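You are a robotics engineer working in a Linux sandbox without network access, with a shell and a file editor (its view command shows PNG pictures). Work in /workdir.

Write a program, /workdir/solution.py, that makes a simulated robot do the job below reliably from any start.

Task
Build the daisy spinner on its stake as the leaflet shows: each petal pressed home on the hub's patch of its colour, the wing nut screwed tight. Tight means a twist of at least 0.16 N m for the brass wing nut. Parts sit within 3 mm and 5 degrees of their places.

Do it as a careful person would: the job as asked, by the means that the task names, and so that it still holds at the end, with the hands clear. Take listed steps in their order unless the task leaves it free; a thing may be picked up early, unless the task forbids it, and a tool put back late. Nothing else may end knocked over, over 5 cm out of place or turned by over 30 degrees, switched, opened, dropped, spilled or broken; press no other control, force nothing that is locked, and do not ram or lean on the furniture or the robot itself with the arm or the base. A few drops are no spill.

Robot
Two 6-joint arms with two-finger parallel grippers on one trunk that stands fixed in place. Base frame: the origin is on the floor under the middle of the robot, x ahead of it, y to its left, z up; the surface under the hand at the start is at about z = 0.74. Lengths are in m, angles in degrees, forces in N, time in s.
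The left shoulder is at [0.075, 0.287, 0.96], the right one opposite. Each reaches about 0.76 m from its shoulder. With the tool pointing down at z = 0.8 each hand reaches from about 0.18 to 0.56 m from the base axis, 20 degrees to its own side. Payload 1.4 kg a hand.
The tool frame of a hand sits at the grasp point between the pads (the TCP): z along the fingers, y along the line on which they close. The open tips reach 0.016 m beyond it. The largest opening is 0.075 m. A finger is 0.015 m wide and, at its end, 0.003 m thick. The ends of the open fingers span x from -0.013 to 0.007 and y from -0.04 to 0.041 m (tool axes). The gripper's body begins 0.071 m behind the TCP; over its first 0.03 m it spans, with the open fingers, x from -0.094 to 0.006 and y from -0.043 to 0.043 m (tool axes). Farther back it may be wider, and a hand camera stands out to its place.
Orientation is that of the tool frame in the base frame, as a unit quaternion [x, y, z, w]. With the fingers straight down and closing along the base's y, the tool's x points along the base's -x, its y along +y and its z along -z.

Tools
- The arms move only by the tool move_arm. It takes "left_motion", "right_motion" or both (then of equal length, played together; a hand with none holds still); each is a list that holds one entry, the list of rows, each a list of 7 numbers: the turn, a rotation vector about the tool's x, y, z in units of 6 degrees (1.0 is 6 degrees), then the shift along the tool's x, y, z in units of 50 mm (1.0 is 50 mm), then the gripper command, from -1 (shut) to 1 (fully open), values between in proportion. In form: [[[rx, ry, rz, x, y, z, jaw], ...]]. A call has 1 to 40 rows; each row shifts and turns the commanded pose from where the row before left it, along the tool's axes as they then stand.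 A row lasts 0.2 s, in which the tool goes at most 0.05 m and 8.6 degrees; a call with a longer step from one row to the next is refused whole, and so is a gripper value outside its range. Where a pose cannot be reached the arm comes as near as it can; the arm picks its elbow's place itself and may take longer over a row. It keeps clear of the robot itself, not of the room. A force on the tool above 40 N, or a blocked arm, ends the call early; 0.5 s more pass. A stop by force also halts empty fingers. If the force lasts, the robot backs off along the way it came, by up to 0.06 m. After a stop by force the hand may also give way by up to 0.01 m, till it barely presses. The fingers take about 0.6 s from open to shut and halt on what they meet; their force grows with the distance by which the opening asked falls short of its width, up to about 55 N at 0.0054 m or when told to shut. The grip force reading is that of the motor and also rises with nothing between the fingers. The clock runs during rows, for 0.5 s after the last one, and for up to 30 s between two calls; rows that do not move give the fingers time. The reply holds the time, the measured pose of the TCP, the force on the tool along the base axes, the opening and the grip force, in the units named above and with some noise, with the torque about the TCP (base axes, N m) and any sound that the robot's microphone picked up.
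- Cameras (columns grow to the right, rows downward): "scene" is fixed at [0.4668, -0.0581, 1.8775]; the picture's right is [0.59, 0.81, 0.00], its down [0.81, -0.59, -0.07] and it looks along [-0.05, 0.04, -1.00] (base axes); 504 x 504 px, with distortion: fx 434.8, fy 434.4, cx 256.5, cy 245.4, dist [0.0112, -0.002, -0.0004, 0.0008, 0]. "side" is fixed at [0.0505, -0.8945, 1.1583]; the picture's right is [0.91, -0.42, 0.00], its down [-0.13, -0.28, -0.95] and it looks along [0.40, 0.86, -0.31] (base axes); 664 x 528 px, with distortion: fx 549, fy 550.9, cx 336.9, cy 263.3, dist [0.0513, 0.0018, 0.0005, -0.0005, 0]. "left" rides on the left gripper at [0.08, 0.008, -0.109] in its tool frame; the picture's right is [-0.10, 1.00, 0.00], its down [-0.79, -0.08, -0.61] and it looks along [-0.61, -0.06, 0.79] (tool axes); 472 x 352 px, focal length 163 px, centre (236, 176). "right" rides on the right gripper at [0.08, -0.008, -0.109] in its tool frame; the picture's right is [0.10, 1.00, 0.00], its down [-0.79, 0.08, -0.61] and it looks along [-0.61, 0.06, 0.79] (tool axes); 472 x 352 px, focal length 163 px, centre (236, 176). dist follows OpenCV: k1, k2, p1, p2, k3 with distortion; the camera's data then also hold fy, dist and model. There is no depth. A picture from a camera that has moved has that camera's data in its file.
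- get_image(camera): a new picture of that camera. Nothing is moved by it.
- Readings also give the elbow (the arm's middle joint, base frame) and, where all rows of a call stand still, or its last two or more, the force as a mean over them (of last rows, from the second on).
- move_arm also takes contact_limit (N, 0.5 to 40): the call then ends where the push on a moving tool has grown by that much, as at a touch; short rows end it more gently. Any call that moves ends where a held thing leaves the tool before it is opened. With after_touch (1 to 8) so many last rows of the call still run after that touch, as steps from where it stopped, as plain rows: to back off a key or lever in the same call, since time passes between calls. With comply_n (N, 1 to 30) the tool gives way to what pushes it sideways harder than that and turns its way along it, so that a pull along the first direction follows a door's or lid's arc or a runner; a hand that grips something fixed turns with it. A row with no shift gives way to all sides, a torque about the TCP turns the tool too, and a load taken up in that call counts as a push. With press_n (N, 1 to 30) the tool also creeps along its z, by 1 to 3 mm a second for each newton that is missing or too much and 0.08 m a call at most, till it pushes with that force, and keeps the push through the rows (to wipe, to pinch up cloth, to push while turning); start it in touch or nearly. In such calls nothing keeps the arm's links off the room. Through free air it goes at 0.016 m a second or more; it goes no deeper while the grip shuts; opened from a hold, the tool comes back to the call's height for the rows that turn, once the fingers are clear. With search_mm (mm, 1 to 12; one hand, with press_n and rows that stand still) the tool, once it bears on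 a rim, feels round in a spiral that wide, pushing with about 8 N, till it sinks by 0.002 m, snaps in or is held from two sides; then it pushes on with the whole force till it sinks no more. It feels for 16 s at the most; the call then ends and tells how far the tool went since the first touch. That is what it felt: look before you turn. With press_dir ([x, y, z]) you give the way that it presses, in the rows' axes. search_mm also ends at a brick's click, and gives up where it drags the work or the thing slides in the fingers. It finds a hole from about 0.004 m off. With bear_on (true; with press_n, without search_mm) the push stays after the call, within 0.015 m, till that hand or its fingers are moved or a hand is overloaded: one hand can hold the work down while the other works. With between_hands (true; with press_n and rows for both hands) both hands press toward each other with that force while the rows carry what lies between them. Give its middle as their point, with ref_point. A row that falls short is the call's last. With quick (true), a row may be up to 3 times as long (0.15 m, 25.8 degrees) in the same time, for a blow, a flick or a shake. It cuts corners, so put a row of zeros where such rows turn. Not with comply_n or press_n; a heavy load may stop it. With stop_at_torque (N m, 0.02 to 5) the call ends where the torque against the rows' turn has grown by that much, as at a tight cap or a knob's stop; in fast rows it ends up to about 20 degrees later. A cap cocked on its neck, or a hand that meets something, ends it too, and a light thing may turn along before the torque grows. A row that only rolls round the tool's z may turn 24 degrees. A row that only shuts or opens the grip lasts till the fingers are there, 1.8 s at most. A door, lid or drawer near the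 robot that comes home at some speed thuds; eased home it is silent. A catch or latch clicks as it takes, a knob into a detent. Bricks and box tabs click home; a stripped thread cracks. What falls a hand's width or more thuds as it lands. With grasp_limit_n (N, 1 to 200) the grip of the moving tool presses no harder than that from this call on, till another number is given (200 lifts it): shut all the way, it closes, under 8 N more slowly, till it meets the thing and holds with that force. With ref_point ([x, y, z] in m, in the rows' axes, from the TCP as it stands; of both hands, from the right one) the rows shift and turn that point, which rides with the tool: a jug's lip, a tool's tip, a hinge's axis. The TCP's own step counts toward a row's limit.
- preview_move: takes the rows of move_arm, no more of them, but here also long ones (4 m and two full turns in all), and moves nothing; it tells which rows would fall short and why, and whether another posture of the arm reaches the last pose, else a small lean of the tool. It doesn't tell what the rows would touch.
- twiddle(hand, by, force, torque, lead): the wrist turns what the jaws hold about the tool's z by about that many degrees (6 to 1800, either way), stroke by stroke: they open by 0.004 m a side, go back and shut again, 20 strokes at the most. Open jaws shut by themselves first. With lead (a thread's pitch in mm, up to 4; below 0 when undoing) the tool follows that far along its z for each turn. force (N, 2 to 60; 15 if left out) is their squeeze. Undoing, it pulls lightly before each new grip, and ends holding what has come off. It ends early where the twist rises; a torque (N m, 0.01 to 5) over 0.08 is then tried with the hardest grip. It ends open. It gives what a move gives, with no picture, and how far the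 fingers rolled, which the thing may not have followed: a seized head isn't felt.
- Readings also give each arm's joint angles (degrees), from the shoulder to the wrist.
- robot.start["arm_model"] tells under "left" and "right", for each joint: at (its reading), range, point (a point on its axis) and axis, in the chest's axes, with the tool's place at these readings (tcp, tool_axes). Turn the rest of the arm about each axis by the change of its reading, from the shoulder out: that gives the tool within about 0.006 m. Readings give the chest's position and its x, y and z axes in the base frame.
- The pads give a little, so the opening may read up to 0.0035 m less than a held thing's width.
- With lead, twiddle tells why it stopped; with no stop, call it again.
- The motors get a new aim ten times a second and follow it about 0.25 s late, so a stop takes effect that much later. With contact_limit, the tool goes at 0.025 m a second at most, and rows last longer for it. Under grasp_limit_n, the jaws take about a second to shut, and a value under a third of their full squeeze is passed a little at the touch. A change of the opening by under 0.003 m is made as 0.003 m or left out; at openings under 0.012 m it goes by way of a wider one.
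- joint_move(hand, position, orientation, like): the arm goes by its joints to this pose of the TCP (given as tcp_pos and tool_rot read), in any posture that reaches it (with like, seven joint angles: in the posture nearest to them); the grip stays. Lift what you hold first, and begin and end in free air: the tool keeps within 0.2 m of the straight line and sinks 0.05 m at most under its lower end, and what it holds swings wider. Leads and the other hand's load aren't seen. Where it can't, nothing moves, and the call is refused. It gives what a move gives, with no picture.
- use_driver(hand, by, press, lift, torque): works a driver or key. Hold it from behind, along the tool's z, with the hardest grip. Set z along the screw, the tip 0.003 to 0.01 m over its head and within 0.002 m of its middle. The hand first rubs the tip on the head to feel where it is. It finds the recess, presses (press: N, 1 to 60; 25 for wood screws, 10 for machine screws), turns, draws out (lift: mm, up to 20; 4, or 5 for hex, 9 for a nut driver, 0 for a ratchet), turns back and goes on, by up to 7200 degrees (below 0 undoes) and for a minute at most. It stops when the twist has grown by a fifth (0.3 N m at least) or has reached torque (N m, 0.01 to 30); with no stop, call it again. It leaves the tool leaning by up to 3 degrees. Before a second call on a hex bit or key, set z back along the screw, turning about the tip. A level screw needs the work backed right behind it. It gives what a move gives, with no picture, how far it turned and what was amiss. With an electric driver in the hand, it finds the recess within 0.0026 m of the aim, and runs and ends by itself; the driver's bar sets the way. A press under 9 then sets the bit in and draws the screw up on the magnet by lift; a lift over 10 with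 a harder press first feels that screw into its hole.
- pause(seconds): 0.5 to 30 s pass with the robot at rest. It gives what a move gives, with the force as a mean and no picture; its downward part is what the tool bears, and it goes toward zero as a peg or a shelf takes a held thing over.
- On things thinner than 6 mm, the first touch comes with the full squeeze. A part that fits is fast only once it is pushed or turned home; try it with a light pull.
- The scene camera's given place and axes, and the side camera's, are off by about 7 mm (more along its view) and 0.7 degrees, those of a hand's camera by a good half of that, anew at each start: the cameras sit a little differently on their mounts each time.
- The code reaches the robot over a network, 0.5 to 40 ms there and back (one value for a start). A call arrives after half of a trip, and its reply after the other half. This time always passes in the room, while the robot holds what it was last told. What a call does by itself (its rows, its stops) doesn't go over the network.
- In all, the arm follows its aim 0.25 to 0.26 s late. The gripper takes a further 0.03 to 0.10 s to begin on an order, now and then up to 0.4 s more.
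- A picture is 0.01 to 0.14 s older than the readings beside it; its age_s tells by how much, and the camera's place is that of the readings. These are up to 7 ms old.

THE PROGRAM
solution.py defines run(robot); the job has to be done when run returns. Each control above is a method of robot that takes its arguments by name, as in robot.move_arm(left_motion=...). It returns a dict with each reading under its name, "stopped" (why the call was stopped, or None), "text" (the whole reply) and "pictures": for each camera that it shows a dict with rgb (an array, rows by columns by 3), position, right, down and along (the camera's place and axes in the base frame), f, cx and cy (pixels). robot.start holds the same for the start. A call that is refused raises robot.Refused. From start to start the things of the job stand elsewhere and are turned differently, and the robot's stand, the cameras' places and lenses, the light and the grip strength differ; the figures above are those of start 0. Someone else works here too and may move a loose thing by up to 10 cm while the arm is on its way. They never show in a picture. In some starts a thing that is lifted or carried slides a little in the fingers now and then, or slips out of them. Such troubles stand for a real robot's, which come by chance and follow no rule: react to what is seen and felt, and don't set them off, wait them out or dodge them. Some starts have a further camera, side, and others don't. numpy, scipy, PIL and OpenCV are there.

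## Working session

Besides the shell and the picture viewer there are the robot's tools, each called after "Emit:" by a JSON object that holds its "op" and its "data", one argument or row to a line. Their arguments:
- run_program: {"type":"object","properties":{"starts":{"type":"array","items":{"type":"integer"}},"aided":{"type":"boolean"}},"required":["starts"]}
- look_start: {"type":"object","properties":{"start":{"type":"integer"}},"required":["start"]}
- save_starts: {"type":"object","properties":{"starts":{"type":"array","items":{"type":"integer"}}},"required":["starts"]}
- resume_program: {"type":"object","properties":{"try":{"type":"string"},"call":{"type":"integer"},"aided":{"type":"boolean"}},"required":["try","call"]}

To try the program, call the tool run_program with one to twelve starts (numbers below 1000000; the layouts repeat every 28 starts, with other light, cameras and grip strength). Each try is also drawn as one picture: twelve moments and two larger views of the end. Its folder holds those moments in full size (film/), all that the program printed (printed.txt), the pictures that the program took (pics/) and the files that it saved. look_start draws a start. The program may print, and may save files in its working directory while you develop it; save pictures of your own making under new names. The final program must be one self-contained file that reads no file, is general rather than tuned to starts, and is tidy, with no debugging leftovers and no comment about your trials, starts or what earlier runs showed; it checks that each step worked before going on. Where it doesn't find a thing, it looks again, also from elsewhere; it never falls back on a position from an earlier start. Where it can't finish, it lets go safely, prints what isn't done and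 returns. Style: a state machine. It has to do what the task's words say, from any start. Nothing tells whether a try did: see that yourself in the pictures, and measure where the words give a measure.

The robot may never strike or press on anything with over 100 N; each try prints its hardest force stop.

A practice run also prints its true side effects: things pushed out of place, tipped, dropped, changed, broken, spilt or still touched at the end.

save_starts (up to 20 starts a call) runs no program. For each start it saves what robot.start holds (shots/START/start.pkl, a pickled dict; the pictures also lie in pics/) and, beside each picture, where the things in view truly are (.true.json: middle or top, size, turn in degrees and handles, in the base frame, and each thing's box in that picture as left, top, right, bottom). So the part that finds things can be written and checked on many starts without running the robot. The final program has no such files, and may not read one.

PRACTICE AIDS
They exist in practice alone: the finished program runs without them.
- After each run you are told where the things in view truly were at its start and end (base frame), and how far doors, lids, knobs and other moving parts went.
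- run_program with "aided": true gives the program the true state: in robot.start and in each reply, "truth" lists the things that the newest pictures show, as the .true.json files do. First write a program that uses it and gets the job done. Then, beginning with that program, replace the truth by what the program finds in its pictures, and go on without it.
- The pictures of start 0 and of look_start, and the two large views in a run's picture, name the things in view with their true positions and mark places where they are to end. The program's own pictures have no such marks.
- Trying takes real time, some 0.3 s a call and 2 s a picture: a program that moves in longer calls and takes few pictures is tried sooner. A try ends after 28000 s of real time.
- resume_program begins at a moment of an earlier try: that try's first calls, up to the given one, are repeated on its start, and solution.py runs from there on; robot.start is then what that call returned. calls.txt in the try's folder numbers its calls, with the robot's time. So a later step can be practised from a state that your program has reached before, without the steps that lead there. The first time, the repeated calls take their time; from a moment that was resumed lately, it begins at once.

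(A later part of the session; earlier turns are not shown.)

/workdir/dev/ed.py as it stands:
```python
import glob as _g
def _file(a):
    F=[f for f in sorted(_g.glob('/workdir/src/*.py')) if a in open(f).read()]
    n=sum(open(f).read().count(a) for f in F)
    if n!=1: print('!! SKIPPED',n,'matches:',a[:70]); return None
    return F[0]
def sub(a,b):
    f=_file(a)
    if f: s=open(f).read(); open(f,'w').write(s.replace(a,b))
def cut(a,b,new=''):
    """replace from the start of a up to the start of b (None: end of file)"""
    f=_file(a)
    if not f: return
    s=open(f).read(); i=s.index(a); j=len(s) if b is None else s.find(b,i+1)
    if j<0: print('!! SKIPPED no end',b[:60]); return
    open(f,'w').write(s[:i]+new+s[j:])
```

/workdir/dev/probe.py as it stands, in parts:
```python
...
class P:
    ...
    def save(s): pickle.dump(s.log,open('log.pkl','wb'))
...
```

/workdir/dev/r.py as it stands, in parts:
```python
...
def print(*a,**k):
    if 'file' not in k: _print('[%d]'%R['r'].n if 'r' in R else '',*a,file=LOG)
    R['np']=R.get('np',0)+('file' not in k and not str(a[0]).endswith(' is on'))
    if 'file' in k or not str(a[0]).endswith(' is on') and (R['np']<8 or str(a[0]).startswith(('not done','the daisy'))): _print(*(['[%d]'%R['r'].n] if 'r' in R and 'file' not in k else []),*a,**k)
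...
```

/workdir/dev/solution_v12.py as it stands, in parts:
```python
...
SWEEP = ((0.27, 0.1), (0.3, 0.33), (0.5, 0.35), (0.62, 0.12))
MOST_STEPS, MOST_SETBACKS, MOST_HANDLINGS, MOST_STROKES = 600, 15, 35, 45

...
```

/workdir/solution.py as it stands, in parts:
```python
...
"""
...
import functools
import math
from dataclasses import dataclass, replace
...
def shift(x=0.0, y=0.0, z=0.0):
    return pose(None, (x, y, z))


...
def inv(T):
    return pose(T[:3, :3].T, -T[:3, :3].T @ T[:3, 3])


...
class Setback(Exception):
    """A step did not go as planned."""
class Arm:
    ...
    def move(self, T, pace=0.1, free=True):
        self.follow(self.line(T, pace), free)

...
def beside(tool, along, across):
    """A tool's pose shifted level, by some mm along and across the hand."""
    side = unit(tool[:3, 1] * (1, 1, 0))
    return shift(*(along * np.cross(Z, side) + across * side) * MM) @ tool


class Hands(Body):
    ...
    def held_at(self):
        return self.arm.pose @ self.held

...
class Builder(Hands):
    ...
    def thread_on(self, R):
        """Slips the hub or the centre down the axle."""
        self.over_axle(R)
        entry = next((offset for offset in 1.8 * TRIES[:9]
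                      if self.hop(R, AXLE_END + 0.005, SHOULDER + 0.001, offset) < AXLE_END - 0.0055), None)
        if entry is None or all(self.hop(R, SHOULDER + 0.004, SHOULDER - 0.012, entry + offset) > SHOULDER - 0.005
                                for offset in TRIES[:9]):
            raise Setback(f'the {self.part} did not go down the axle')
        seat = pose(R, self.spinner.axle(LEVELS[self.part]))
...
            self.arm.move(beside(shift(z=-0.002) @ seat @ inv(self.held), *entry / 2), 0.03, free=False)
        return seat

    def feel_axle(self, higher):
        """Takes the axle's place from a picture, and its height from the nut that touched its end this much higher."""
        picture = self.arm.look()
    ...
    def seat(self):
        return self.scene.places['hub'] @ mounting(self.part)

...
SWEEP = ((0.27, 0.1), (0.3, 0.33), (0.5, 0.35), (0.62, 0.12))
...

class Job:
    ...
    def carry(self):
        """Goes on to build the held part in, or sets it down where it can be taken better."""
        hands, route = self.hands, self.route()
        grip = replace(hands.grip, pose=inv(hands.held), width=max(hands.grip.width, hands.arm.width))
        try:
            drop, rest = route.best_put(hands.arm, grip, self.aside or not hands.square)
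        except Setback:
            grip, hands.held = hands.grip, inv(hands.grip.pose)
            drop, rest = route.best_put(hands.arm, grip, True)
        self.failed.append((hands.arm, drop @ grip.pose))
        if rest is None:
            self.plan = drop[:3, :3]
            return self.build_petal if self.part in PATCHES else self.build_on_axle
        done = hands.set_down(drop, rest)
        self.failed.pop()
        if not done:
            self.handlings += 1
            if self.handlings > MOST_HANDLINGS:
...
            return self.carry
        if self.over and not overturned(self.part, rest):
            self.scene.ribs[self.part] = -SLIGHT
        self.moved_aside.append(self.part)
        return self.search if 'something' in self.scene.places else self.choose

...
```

View /workdir/view/a.png

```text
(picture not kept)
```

```bash
cd /workdir && diff -rq src dev/src_v12; cat > /tmp/e.py <<'EOF'
exec(open('/workdir/dev/ed.py').read())
sub('''        self.arm.move(beside(shift(z=-0.002) @ seat @ inv(self.held), *entry / 2), 0.03, free=False)
        if self.held_at()[2, 3] > seat[2, 3] + 0.006:
            raise Setback(f'the {self.part} jammed on the axle')
        return seat
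''','''        # A part that binds past the shoulder would lift the stake if it were drawn off again; let go, it slides home.
        with contextlib.suppress(Setback):
            self.arm.move(beside(shift(z=-0.002) @ seat @ inv(self.held), *entry / 2), 0.03, free=False)
        return seat
''')
sub('''        if not done:
            return self.carry
''','''        if not done:
            self.handlings += 1
            if self.handlings > MOST_HANDLINGS:
                raise Setback(f'no bare place was found for the {self.part}')
            return self.carry
''')
sub("MOST_STEPS, MOST_SETBACKS, MOST_HANDLINGS, MOST_STROKES = 600, 15, 35, 45","MOST_STEPS, MOST_SETBACKS, MOST_HANDLINGS, MOST_STROKES = 400, 15, 35, 45")
sub("import functools\n","import contextlib\nimport functools\n")
EOF
python3 /tmp/e.py; cat dev/build.sh; dev/build.sh; diff dev/solution_v12.py solution.py; grep -n "import" dev/h.py | head
```

```text
#!/bin/bash
# concatenates src into solution.py
cd /workdir; python3 - <<'P'
import glob
open('solution.py','w').write('\n\n\n'.join(open(f).read().strip('\n') for f in sorted(glob.glob('src/*.py')))+'\n')
P
python3 -c "exec(open('/workdir/solution.py').read())" && wc -l solution.py
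2966 solution.py
5a6
> import contextlib
2329,2331c2330,2332
<         self.arm.move(beside(shift(z=-0.002) @ seat @ inv(self.held), *entry / 2), 0.03, free=False)
<         if self.held_at()[2, 3] > seat[2, 3] + 0.006:
<             raise Setback(f'the {self.part} jammed on the axle')
---
>         # A part that binds past the shoulder would lift the stake if it were drawn off again; let go, it slides home.
>         with contextlib.suppress(Setback):
>             self.arm.move(beside(shift(z=-0.002) @ seat @ inv(self.held), *entry / 2), 0.03, free=False)
2612c2613
< MOST_STEPS, MOST_SETBACKS, MOST_HANDLINGS, MOST_STROKES = 600, 15, 35, 45
---
> MOST_STEPS, MOST_SETBACKS, MOST_HANDLINGS, MOST_STROKES = 400, 15, 35, 45
2831a2833,2835
>             self.handlings += 1
>             if self.handlings > MOST_HANDLINGS:
>                 raise Setback(f'no bare place was found for the {self.part}')
2:import glob, pickle, time, sys, os
5:from PIL import Image
30:    import copy; q=copy.copy(p); q.shares={}; q.rgb=q.rgb.astype(np.float16); q.blockers=[(None,T) for s,T in p.blockers]; return q.__dict__
```

```bash
cd /workdir && cp -r src dev/src_v13 && cp solution.py dev/solution_v13.py
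```

```text
(no output)
```

Emit:
{"op": "run_program", "data": {
  "starts": [239,240,241,242,243,244,245,246,250,260]
}}

```text
start 239: the program ran to its end; ended at 1348 s after 986 calls; force stops 0; side effects: none; picture: runs/075_start239/film.png
truly, at the start (base frame, m): spinner hub middle [0.379, 0.274, 0.752], turned -48.0 degrees; daisy centre middle [0.337, -0.106, 0.748], turned 163.0 degrees; red petal middle [0.623, -0.096, 0.748], turned 36.0 degrees; orange petal middle [0.693, 0.04, 0.748], turned 1.0 degrees; yellow petal middle [0.385, -0.289, 0.748], turned 80.0 degrees; green petal middle [0.586, 0.295, 0.749], turned 163.0 degrees; blue petal middle [0.371, -0.173, 0.748], turned 100.0 degrees; purple petal middle [0.405, 0.089, 0.748], turned -126.0 degrees; brass wing nut middle [0.478, -0.081, 0.748], turned 28.0 degrees; spinner stake middle [0.458, 0.0, 0.787], turned -90.0 degrees; right petal rack middle [0.55, -0.23, 0.754], turned -90.0 degrees; left petal rack middle [0.592, 0.21, 0.754], turned 66.0 degrees
truly, at the end (base frame, m): spinner hub middle [0.575, 0.0, 0.788], turned -10.0 degrees; daisy centre middle [0.575, 0.0, 0.808], turned 116.0 degrees; red petal middle [0.651, -0.014, 0.795], turned -11.0 degrees; orange petal middle [0.624, 0.059, 0.795], turned -8.0 degrees; yellow petal middle [0.547, 0.072, 0.795], turned -10.0 degrees; green petal middle [0.498, 0.013, 0.795], turned -10.0 degrees; blue petal middle [0.524, -0.059, 0.795], turned -9.0 degrees; purple petal middle [0.603, -0.072, 0.795], turned -9.0 degrees; brass wing nut middle [0.575, 0.0, 0.83], turned 150.0 degrees
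the hub is on
the yellow is on
build_petal: the right arm was stopped in row 3 (right hand): the arm was blocked; the commanded pose is now the measured one
carry: the right arm was stopped in row 11 (right hand): the held thing left the tool; the commanded pose is now the measured one
the orange is on
the red is on
the purple is on
the blue is on
the green is on
the centre is on
the nut is on
the daisy spinner is built

start 240: the program ran to its end; ended at 1526 s after 1032 calls; force stops 0; side effects: none; picture: runs/075_start240/film.png
truly, at the start (base frame, m): spinner hub middle [0.268, 0.07, 0.752], turned 3.0 degrees; daisy centre middle [0.293, -0.262, 0.748], turned 170.0 degrees; red petal middle [0.513, -0.166, 0.748], turned 17.0 degrees; orange petal middle [0.568, 0.012, 0.748], turned -159.0 degrees; yellow petal middle [0.395, -0.322, 0.771], turned 141.0 degrees; green petal middle [0.437, 0.182, 0.771], turned -86.0 degrees; blue petal middle [0.569, -0.36, 0.753], turned 150.0 degrees; purple petal middle [0.498, 0.185, 0.771], turned 154.0 degrees; brass wing nut middle [0.31, -0.16, 0.748], turned 89.0 degrees; right petal rack middle [0.456, -0.324, 0.754], turned -99.0 degrees; left petal rack middle [0.499, 0.177, 0.754], turned 94.0 degrees; spinner stake middle [0.358, -0.05, 0.787], turned -90.0 degrees
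truly, at the end (base frame, m): spinner hub middle [0.464, -0.05, 0.788], turned -38.0 degrees; daisy centre middle [0.464, -0.05, 0.808], turned 147.0 degrees; red petal middle [0.526, -0.098, 0.795], turned -37.0 degrees; orange petal middle [0.536, -0.022, 0.795], turned -38.0 degrees; yellow petal middle [0.473, 0.026, 0.795], turned -38.0 degrees; green petal middle [0.403, -0.002, 0.795], turned -39.0 degrees; blue petal middle [0.392, -0.079, 0.795], turned -37.0 degrees; purple petal middle [0.456, -0.127, 0.795], turned -37.0 degrees; brass wing nut middle [0.464, -0.05, 0.83], turned -45.0 degrees; right petal rack middle [0.455, -0.324, 0.754], turned -99.0 degrees
the hub is on
the yellow is on
carry: the left arm was stopped in row 5 (left hand): the held thing left the tool; the commanded pose is now the measured one
build_petal: the orange petal did not go over its pegs
carry: the left arm was stopped in row 19 (left hand): the held thing left the tool; the commanded pose is now the measured one
take: the orange is not where it was
carry: the left arm was stopped in row 11 (left hand): the held thing left the tool; the commanded pose is now the measured one
take: the fingers did not get down beside the orange
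the orange is on
the red is on
the purple is on
the blue is on
the green is on
build_on_axle: the right arm was stopped in row 9 (right hand): the held thing left the tool; the commanded pose is now the measured one
the centre is on
the nut is on
the daisy spinner is built

start 241: the program ran to its end; ended at 1187 s after 852 calls; force stops 0; side effects: none; picture: runs/075_start241/film.png
truly, at the start (base frame, m): spinner hub middle [0.466, 0.239, 0.752], turned 34.0 degrees; daisy centre middle [0.516, -0.009, 0.748], turned -142.0 degrees; red petal middle [0.427, 0.009, 0.748], turned -54.0 degrees; orange petal middle [0.603, 0.188, 0.748], turned -83.0 degrees; yellow petal middle [0.357, -0.16, 0.748], turned 96.0 degrees; green petal middle [0.419, 0.402, 0.771], turned -93.0 degrees; blue petal middle [0.617, -0.182, 0.757], turned 150.0 degrees; purple petal middle [0.578, 0.417, 0.755], turned 36.0 degrees; brass wing nut middle [0.323, 0.012, 0.748], turned -97.0 degrees; left petal rack middle [0.481, 0.39, 0.754], turned 87.0 degrees; right petal rack middle [0.539, -0.14, 0.754], turned -92.0 degrees; spinner stake middle [0.457, 0.1, 0.787], turned -90.0 degrees
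truly, at the end (base frame, m): spinner hub middle [0.575, 0.1, 0.788], turned 2.0 degrees; daisy centre middle [0.575, 0.1, 0.808], turned 89.0 degrees; red petal middle [0.653, 0.103, 0.795], turned 2.0 degrees; orange petal middle [0.612, 0.168, 0.795], turned 2.0 degrees; yellow petal middle [0.532, 0.165, 0.795], turned 2.0 degrees; green petal middle [0.497, 0.097, 0.795], turned 2.0 degrees; blue petal middle [0.537, 0.033, 0.795], turned 1.0 degrees; purple petal middle [0.616, 0.035, 0.796], turned 1.0 degrees; brass wing nut middle [0.575, 0.1, 0.83], turned 164.0 degrees; left petal rack middle [0.48, 0.39, 0.754], turned 87.0 degrees
the hub is on
the yellow is on
the orange is on
the red is on
the purple is on
the blue is on
the green is on
take: the left arm was stopped in row 6 (left hand): the held thing left the tool; the commanded pose is now the measured one
the centre is on
the nut is on
the daisy spinner is built

start 242: the program ran to its end; ended at 1093 s after 748 calls; force stops 0; side effects: none; picture: runs/075_start242/film.png
truly, at the start (base frame, m): spinner hub middle [0.3, 0.164, 0.752], turned -154.0 degrees; daisy centre middle [0.242, -0.219, 0.748], turned 137.0 degrees; red petal middle [0.379, -0.305, 0.748], turned -66.0 degrees; orange petal middle [0.558, 0.326, 0.756], turned -145.0 degrees; yellow petal middle [0.31, -0.146, 0.748], turned -155.0 degrees; green petal middle [0.304, 0.342, 0.748], turned -70.0 degrees; blue petal middle [0.555, -0.119, 0.748], turned -114.0 degrees; purple petal middle [0.465, 0.138, 0.749], turned 180.0 degrees; brass wing nut middle [0.401, -0.051, 0.748], turned -9.0 degrees; spinner stake middle [0.358, 0.05, 0.787], turned -90.0 degrees; right petal rack middle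 [0.465, -0.211, 0.754], turned -81.0 degrees; left petal rack middle [0.461, 0.303, 0.754], turned 89.0 degrees
truly, at the end (base frame, m): spinner hub middle [0.474, 0.05, 0.788], turned 9.0 degrees; daisy centre middle [0.474, 0.05, 0.808], turned 106.0 degrees; red petal middle [0.551, 0.063, 0.795], turned 10.0 degrees; orange petal middle [0.504, 0.121, 0.795], turned 8.0 degrees; yellow petal middle [0.425, 0.11, 0.795], turned 8.0 degrees; green petal middle [0.397, 0.039, 0.795], turned 7.0 degrees; blue petal middle [0.446, -0.022, 0.795], turned 10.0 degrees; purple petal middle [0.524, -0.009, 0.795], turned 9.0 degrees; brass wing nut middle [0.474, 0.05, 0.83], turned -60.0 degrees; left petal rack middle [0.461, 0.303, 0.754], turned 89.0 degrees
the hub is on
the yellow is on
the orange is on
the red is on
the purple is on
the blue is on
the green is on
the centre is on
the nut is on
the daisy spinner is built

start 243: the program ran to its end; ended at 1169 s after 820 calls; force stops 0; side effects: none; picture: runs/075_start243/film.png
truly, at the start (base frame, m): spinner hub middle [0.404, 0.159, 0.752], turned 152.0 degrees; daisy centre middle [0.437, -0.062, 0.748], turned 155.0 degrees; red petal middle [0.429, -0.209, 0.771], turned -80.0 degrees; orange petal middle [0.395, 0.397, 0.748], turned -174.0 degrees; yellow petal middle [0.441, -0.032, 0.758], turned 70.0 degrees; green petal middle [0.591, 0.17, 0.748], turned 15.0 degrees; blue petal middle [0.548, -0.278, 0.748], turned -29.0 degrees; purple petal middle [0.506, 0.319, 0.771], turned 143.0 degrees; brass wing nut middle [0.592, -0.053, 0.748], turned 161.0 degrees; right petal rack middle [0.428, -0.2, 0.754], turned -80.0 degrees; spinner stake middle [0.458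, 0.05, 0.787], turned -90.0 degrees; left petal rack middle [0.506, 0.311, 0.754], turned 83.0 degrees
truly, at the end (base frame, m): spinner hub middle [0.575, 0.05, 0.788], turned -40.0 degrees; daisy centre middle [0.575, 0.05, 0.808], turned 123.0 degrees; red petal middle [0.635, 0.0, 0.795], turned -39.0 degrees; orange petal middle [0.648, 0.075, 0.795], turned -40.0 degrees; yellow petal middle [0.586, 0.126, 0.795], turned -40.0 degrees; green petal middle [0.515, 0.1, 0.795], turned -40.0 degrees; blue petal middle [0.502, 0.022, 0.795], turned -37.0 degrees; purple petal middle [0.563, -0.027, 0.795], turned -39.0 degrees; brass wing nut middle [0.575, 0.05, 0.83], turned 149.0 degrees; left petal rack middle [0.505, 0.311, 0.754], turned 83.0 degrees
the hub is on
the yellow is on
the orange is on
the red is on
the purple is on
the blue is on
the green is on
the centre is on
the nut is on
the daisy spinner is built

start 244: the program ran to its end; ended at 1181 s after 814 calls; force stops 0; side effects: none; picture: runs/075_start244/film.png
truly, at the start (base frame, m): spinner hub middle [0.253, 0.057, 0.752], turned -101.0 degrees; daisy centre middle [0.521, -0.268, 0.748], turned -140.0 degrees; red petal middle [0.511, 0.204, 0.748], turned 145.0 degrees; orange petal middle [0.389, 0.167, 0.748], turned 144.0 degrees; yellow petal middle [0.597, -0.119, 0.771], turned -161.0 degrees; green petal middle [0.218, 0.286, 0.771], turned -77.0 degrees; blue petal middle [0.599, 0.13, 0.748], turned 141.0 degrees; purple petal middle [0.459, -0.025, 0.748], turned 43.0 degrees; brass wing nut middle [0.481, -0.226, 0.748], turned 45.0 degrees; spinner stake middle [0.394, 0.041, 0.787], turned -45.0 degrees; left petal rack middle [0.28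, 0.291, 0.754], turned 103.0 degrees; right petal rack middle [0.631, -0.068, 0.754], turned -41.0 degrees; daisy spinner leaflet middle [0.657, 0.316, 0.873], turned -47.0 degrees
truly, at the end (base frame, m): spinner hub middle [0.476, 0.123, 0.788], turned 41.0 degrees; daisy centre middle [0.476, 0.123, 0.808], turned -166.0 degrees; red petal middle [0.536, 0.173, 0.795], turned 40.0 degrees; orange petal middle [0.464, 0.199, 0.795], turned 40.0 degrees; yellow petal middle [0.403, 0.147, 0.795], turned 41.0 degrees; green petal middle [0.417, 0.072, 0.796], turned 40.0 degrees; blue petal middle [0.49, 0.047, 0.796], turned 42.0 degrees; purple petal middle [0.55, 0.098, 0.795], turned 41.0 degrees; brass wing nut middle [0.476, 0.122, 0.83], turned -91.0 degrees; clay pot middle [0.297, 0.764, 0.795], turned -45.0 degrees; left petal rack middle [0.279, 0.29, 0.754], turned 102.0 degrees
the hub is on
the yellow is on
the orange is on
the red is on
the purple is on
the blue is on
take: there is no free way for the left arm
take: there is no free way for the left arm
the green is on
the centre is on
the nut is on
the daisy spinner is built

start 245: the program ran to its end; ended at 995 s after 701 calls; force stops 0; side effects: none; picture: runs/075_start245/film.png
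truly, at the start (base frame, m): spinner hub middle [0.49, 0.22, 0.752], turned -2.0 degrees; daisy centre middle [0.291, 0.001, 0.748], turned 122.0 degrees; red petal middle [0.264, -0.028, 0.749], turned -58.0 degrees; orange petal middle [0.429, 0.017, 0.748], turned -101.0 degrees; yellow petal middle [0.605, -0.003, 0.748], turned -75.0 degrees; green petal middle [0.283, 0.415, 0.752], turned -14.0 degrees; blue petal middle [0.649, -0.159, 0.748], turned -4.0 degrees; purple petal middle [0.446, 0.474, 0.749], turned 25.0 degrees; brass wing nut middle [0.316, -0.134, 0.748], turned 66.0 degrees; spinner stake middle [0.407, 0.1, 0.787], turned -90.0 degrees; right petal rack middle [0.5, -0.13, 0.754], turned -90.0 degrees; left petal rack middle [0.418, 0.375, 0.754], turned 109.0 degrees
truly, at the end (base frame, m): spinner hub middle [0.525, 0.099, 0.788], turned 6.0 degrees; daisy centre middle [0.525, 0.1, 0.808], turned 8.0 degrees; red petal middle [0.602, 0.107, 0.795], turned 5.0 degrees; orange petal middle [0.556, 0.17, 0.796], turned 7.0 degrees; yellow petal middle [0.479, 0.162, 0.795], turned 5.0 degrees; green petal middle [0.447, 0.091, 0.795], turned 6.0 degrees; blue petal middle [0.491, 0.03, 0.794], turned 5.0 degrees; purple petal middle [0.571, 0.038, 0.795], turned 6.0 degrees; brass wing nut middle [0.525, 0.1, 0.83], turned 135.0 degrees; left petal rack middle [0.418, 0.375, 0.754], turned 109.0 degrees
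the hub is on
the yellow is on
the orange is on
the red is on
the purple is on
the blue is on
the green is on
the centre is on
the nut is on
the daisy spinner is built

start 246: the program ran to its end; ended at 1094 s after 763 calls; force stops 0; side effects: none; picture: runs/075_start246/film.png
truly, at the start (base frame, m): spinner hub middle [0.338, 0.306, 0.752], turned 76.0 degrees; daisy centre middle [0.288, 0.176, 0.748], turned -59.0 degrees; red petal middle [0.295, -0.105, 0.748], turned 0.0 degrees; orange petal middle [0.606, 0.359, 0.771], turned 18.0 degrees; yellow petal middle [0.557, 0.186, 0.748], turned 70.0 degrees; green petal middle [0.483, 0.386, 0.771], turned -102.0 degrees; blue petal middle [0.579, -0.194, 0.75], turned 14.0 degrees; purple petal middle [0.6, 0.033, 0.748], turned -4.0 degrees; brass wing nut middle [0.356, 0.185, 0.748], turned -89.0 degrees; spinner stake middle [0.407, 0.1, 0.787], turned -90.0 degrees; right petal rack middle [0.471, -0.144, 0.754], turned -83.0 degrees; left petal rack middle [0.542, 0.364, 0.754], turned 78.0 degrees
truly, at the end (base frame, m): spinner hub middle [0.523, 0.1, 0.788], turned 7.0 degrees; daisy centre middle [0.523, 0.1, 0.808], turned 105.0 degrees; red petal middle [0.601, 0.109, 0.795], turned 6.0 degrees; orange petal middle [0.555, 0.171, 0.795], turned 7.0 degrees; yellow petal middle [0.476, 0.162, 0.795], turned 6.0 degrees; green petal middle [0.446, 0.091, 0.795], turned 7.0 degrees; blue petal middle [0.492, 0.03, 0.795], turned 7.0 degrees; purple petal middle [0.57, 0.039, 0.795], turned 6.0 degrees; brass wing nut middle [0.523, 0.1, 0.83], turned -31.0 degrees
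the hub is on
the yellow is on
the orange is on
the red is on
build_petal: the left arm was stopped in row 9 (left hand): the held thing left the tool; the commanded pose is now the measured one
the purple is on
build_petal: the right arm was stopped in row 4 (right hand): the arm was blocked; the commanded pose is now the measured one
the blue is on
the green is on
the centre is on
the nut is on
the daisy spinner is built

start 250: the program ran to its end; ended at 1688 s after 1167 calls; force stops 0; side effects: none; picture: runs/075_start250/film.png
truly, at the start (base frame, m): spinner hub middle [0.334, 0.346, 0.752], turned -122.0 degrees; daisy centre middle [0.637, -0.005, 0.748], turned -140.0 degrees; red petal middle [0.443, -0.117, 0.751], turned 131.0 degrees; orange petal middle [0.608, -0.076, 0.748], turned -100.0 degrees; yellow petal middle [0.309, -0.053, 0.748], turned -38.0 degrees; green petal middle [0.461, 0.271, 0.756], turned -80.0 degrees; blue petal middle [0.612, -0.252, 0.752], turned 153.0 degrees; purple petal middle [0.62, 0.347, 0.748], turned 74.0 degrees; brass wing nut middle [0.352, -0.204, 0.748], turned 52.0 degrees; spinner stake middle [0.408, 0.05, 0.787], turned -90.0 degrees; right petal rack middle [0.487, -0.216, 0.754], turned -92.0 degrees; left petal rack middle [0.546, 0.235, 0.754], turned 109.0 degrees
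truly, at the end (base frame, m): spinner hub middle [0.518, 0.05, 0.788], turned -23.0 degrees; daisy centre middle [0.518, 0.05, 0.808], turned 83.0 degrees; red petal middle [0.59, 0.02, 0.795], turned -22.0 degrees; orange petal middle [0.58, 0.095, 0.795], turned -23.0 degrees; yellow petal middle [0.508, 0.127, 0.795], turned -24.0 degrees; green petal middle [0.447, 0.082, 0.795], turned -25.0 degrees; blue petal middle [0.455, 0.005, 0.795], turned -24.0 degrees; purple petal middle [0.528, -0.026, 0.795], turned -23.0 degrees; brass wing nut middle [0.517, 0.05, 0.83], turned -45.0 degrees
take: the fingers did not get down beside the green
the hub is on
the yellow is on
take: the left arm was stopped in row 6 (left hand): the held thing left the tool; the commanded pose is now the measured one
the orange is on
the red is on
build_petal: the left arm was stopped in row 14 (left hand): the held thing left the tool; the commanded pose is now the measured one
build_petal: the right arm cannot reach along that line
the purple is on
take: the fingers did not get down beside the blue
the blue is on
take: the fingers did not get down beside the green
the green is on
the centre is on
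carry: the right arm was stopped in row 4 (right hand): the held thing left the tool; the commanded pose is now the measured one
recover: the right arm was stopped in row 3 (right hand): the held thing left the tool; the commanded pose is now the measured one
take: the fingers missed the nut
the nut is on
the daisy spinner is built

start 260: the program ran to its end; ended at 1245 s after 906 calls; force stops 0; side effects: none; picture: runs/075_start260/film.png
truly, at the start (base frame, m): spinner hub middle [0.35, 0.201, 0.752], turned -98.0 degrees; daisy centre middle [0.427, 0.002, 0.748], turned 167.0 degrees; red petal middle [0.394, -0.033, 0.748], turned 176.0 degrees; orange petal middle [0.674, 0.215, 0.748], turned -96.0 degrees; yellow petal middle [0.354, -0.222, 0.754], turned 57.0 degrees; green petal middle [0.361, 0.387, 0.751], turned -28.0 degrees; blue petal middle [0.581, -0.2, 0.75], turned -27.0 degrees; purple petal middle [0.497, 0.359, 0.771], turned 136.0 degrees; brass wing nut middle [0.668, 0.125, 0.748], turned -47.0 degrees; right petal rack middle [0.444, -0.164, 0.754], turned -74.0 degrees; spinner stake middle [0.457, 0.1, 0.787], turned -90.0 degrees; left petal rack middle [0.496, 0.35, 0.754], turned 76.0 degrees
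truly, at the end (base frame, m): spinner hub middle [0.575, 0.1, 0.788], turned 8.0 degrees; daisy centre middle [0.575, 0.1, 0.808], turned -29.0 degrees; red petal middle [0.652, 0.111, 0.795], turned 9.0 degrees; orange petal middle [0.604, 0.171, 0.795], turned 9.0 degrees; yellow petal middle [0.525, 0.159, 0.795], turned 10.0 degrees; green petal middle [0.497, 0.089, 0.795], turned 8.0 degrees; blue petal middle [0.545, 0.028, 0.795], turned 9.0 degrees; purple petal middle [0.623, 0.04, 0.795], turned 8.0 degrees; brass wing nut middle [0.575, 0.1, 0.83], turned -31.0 degrees; left petal rack middle [0.496, 0.35, 0.754], turned 76.0 degrees
the hub is on
the yellow is on
the orange is on
the red is on
the purple is on
the blue is on
the green is on
the centre is on
the nut is on
the daisy spinner is built
```

```bash
cd /workdir && cmp solution.py dev/solution_v13.py && echo "solution.py is the version that ran" && grep -c "open(\|truth\|pickle" solution.py
for r in runs/075_*; do echo "$(basename $r) slips=$(grep -c 'left the tool' $r/printed.txt) blocked=$(grep -c blocked $r/printed.txt) | $(tail -1 $r/printed.txt)"; done
python3 - <<'EOF'
import glob
from PIL import Image
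fs=sorted(glob.glob('/workdir/runs/075_*/film.png'))
out=Image.new('RGB',(5*380,2*380))
for i,f in enumerate(fs):
    out.paste(Image.open(f).convert('RGB').crop((120,600,520,1000)).resize((380,380)),((i%5)*380,(i//5)*380))
out.save('/workdir/view/a.png')
EOF
```

```text
solution.py is the version that ran
0
075_start239 slips=1 blocked=1 | the daisy spinner is built
075_start240 slips=4 blocked=0 | the daisy spinner is built
075_start241 slips=1 blocked=0 | the daisy spinner is built
075_start242 slips=0 blocked=0 | the daisy spinner is built
075_start243 slips=0 blocked=0 | the daisy spinner is built
075_start244 slips=0 blocked=0 | the daisy spinner is built
075_start245 slips=0 blocked=0 | the daisy spinner is built
075_start246 slips=1 blocked=1 | the daisy spinner is built
075_start250 slips=4 blocked=0 | the daisy spinner is built
075_start260 slips=0 blocked=0 | the daisy spinner is built
```

View /workdir/view/a.png

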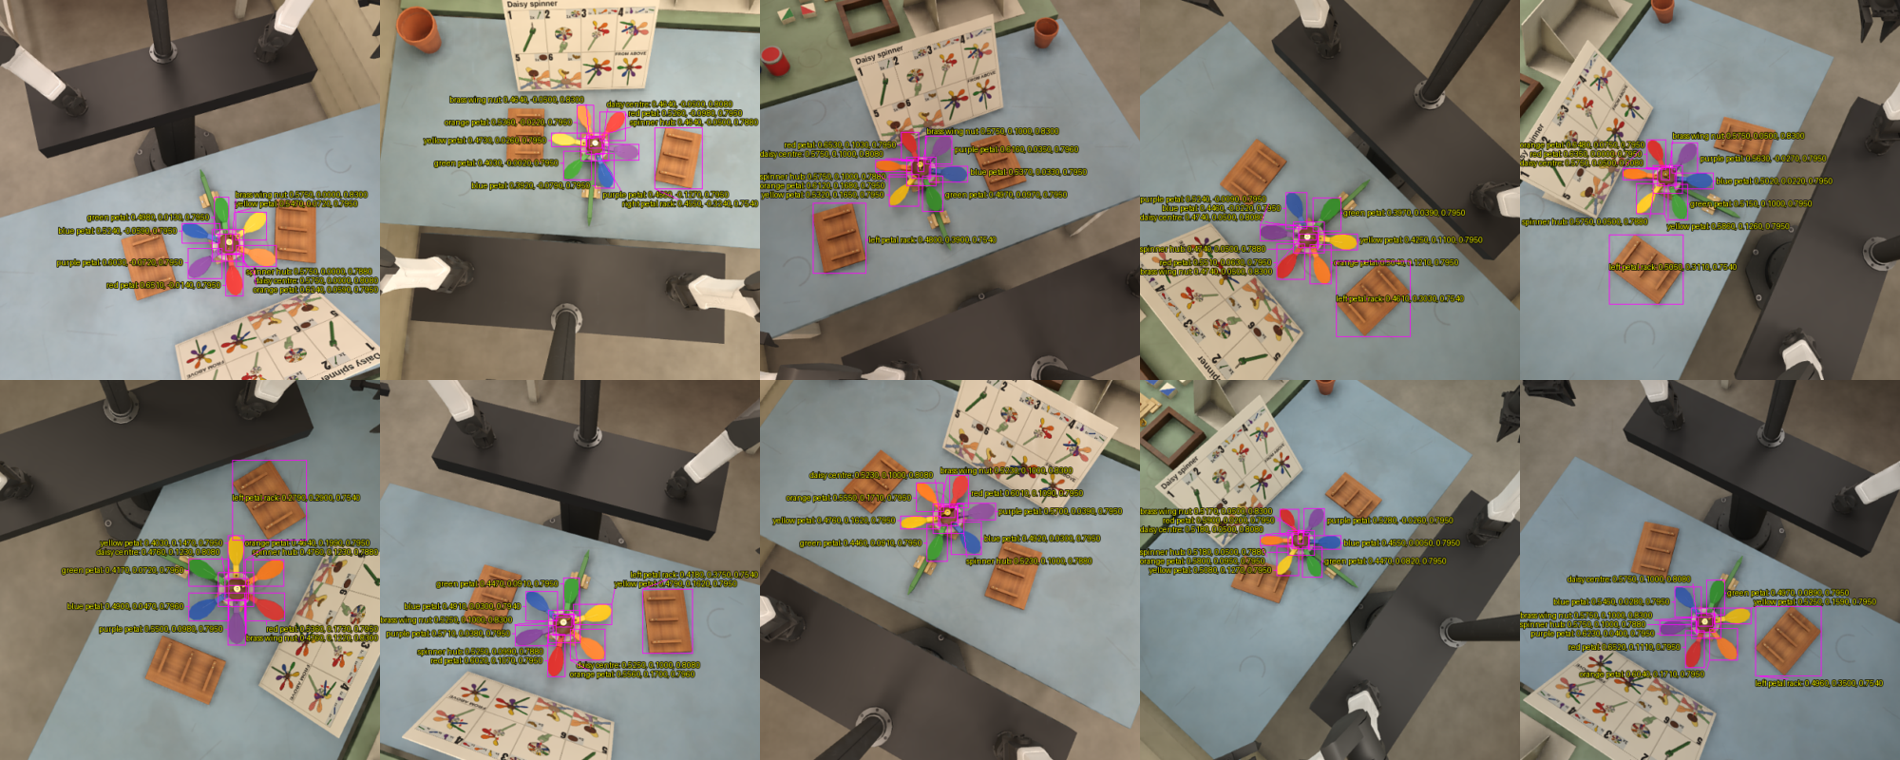

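```bash
cd /workdir && cmp solution.py dev/solution_v13.py && echo "identical to tested version" && python3 -c "import ast;t=ast.parse(open('solution.py').read());print('parses; run defined:',any(getattr(n,'name','')=='run' for n in t.body))" && wc -l solution.py && (grep -nE "\bopen\(|pickle|np\.load|imread|imwrite|truth" solution.py || echo "no file access, no use of truth")
```

```text
identical to tested version
parses; run defined: True
2966 solution.py
no file access, no use of truth
```

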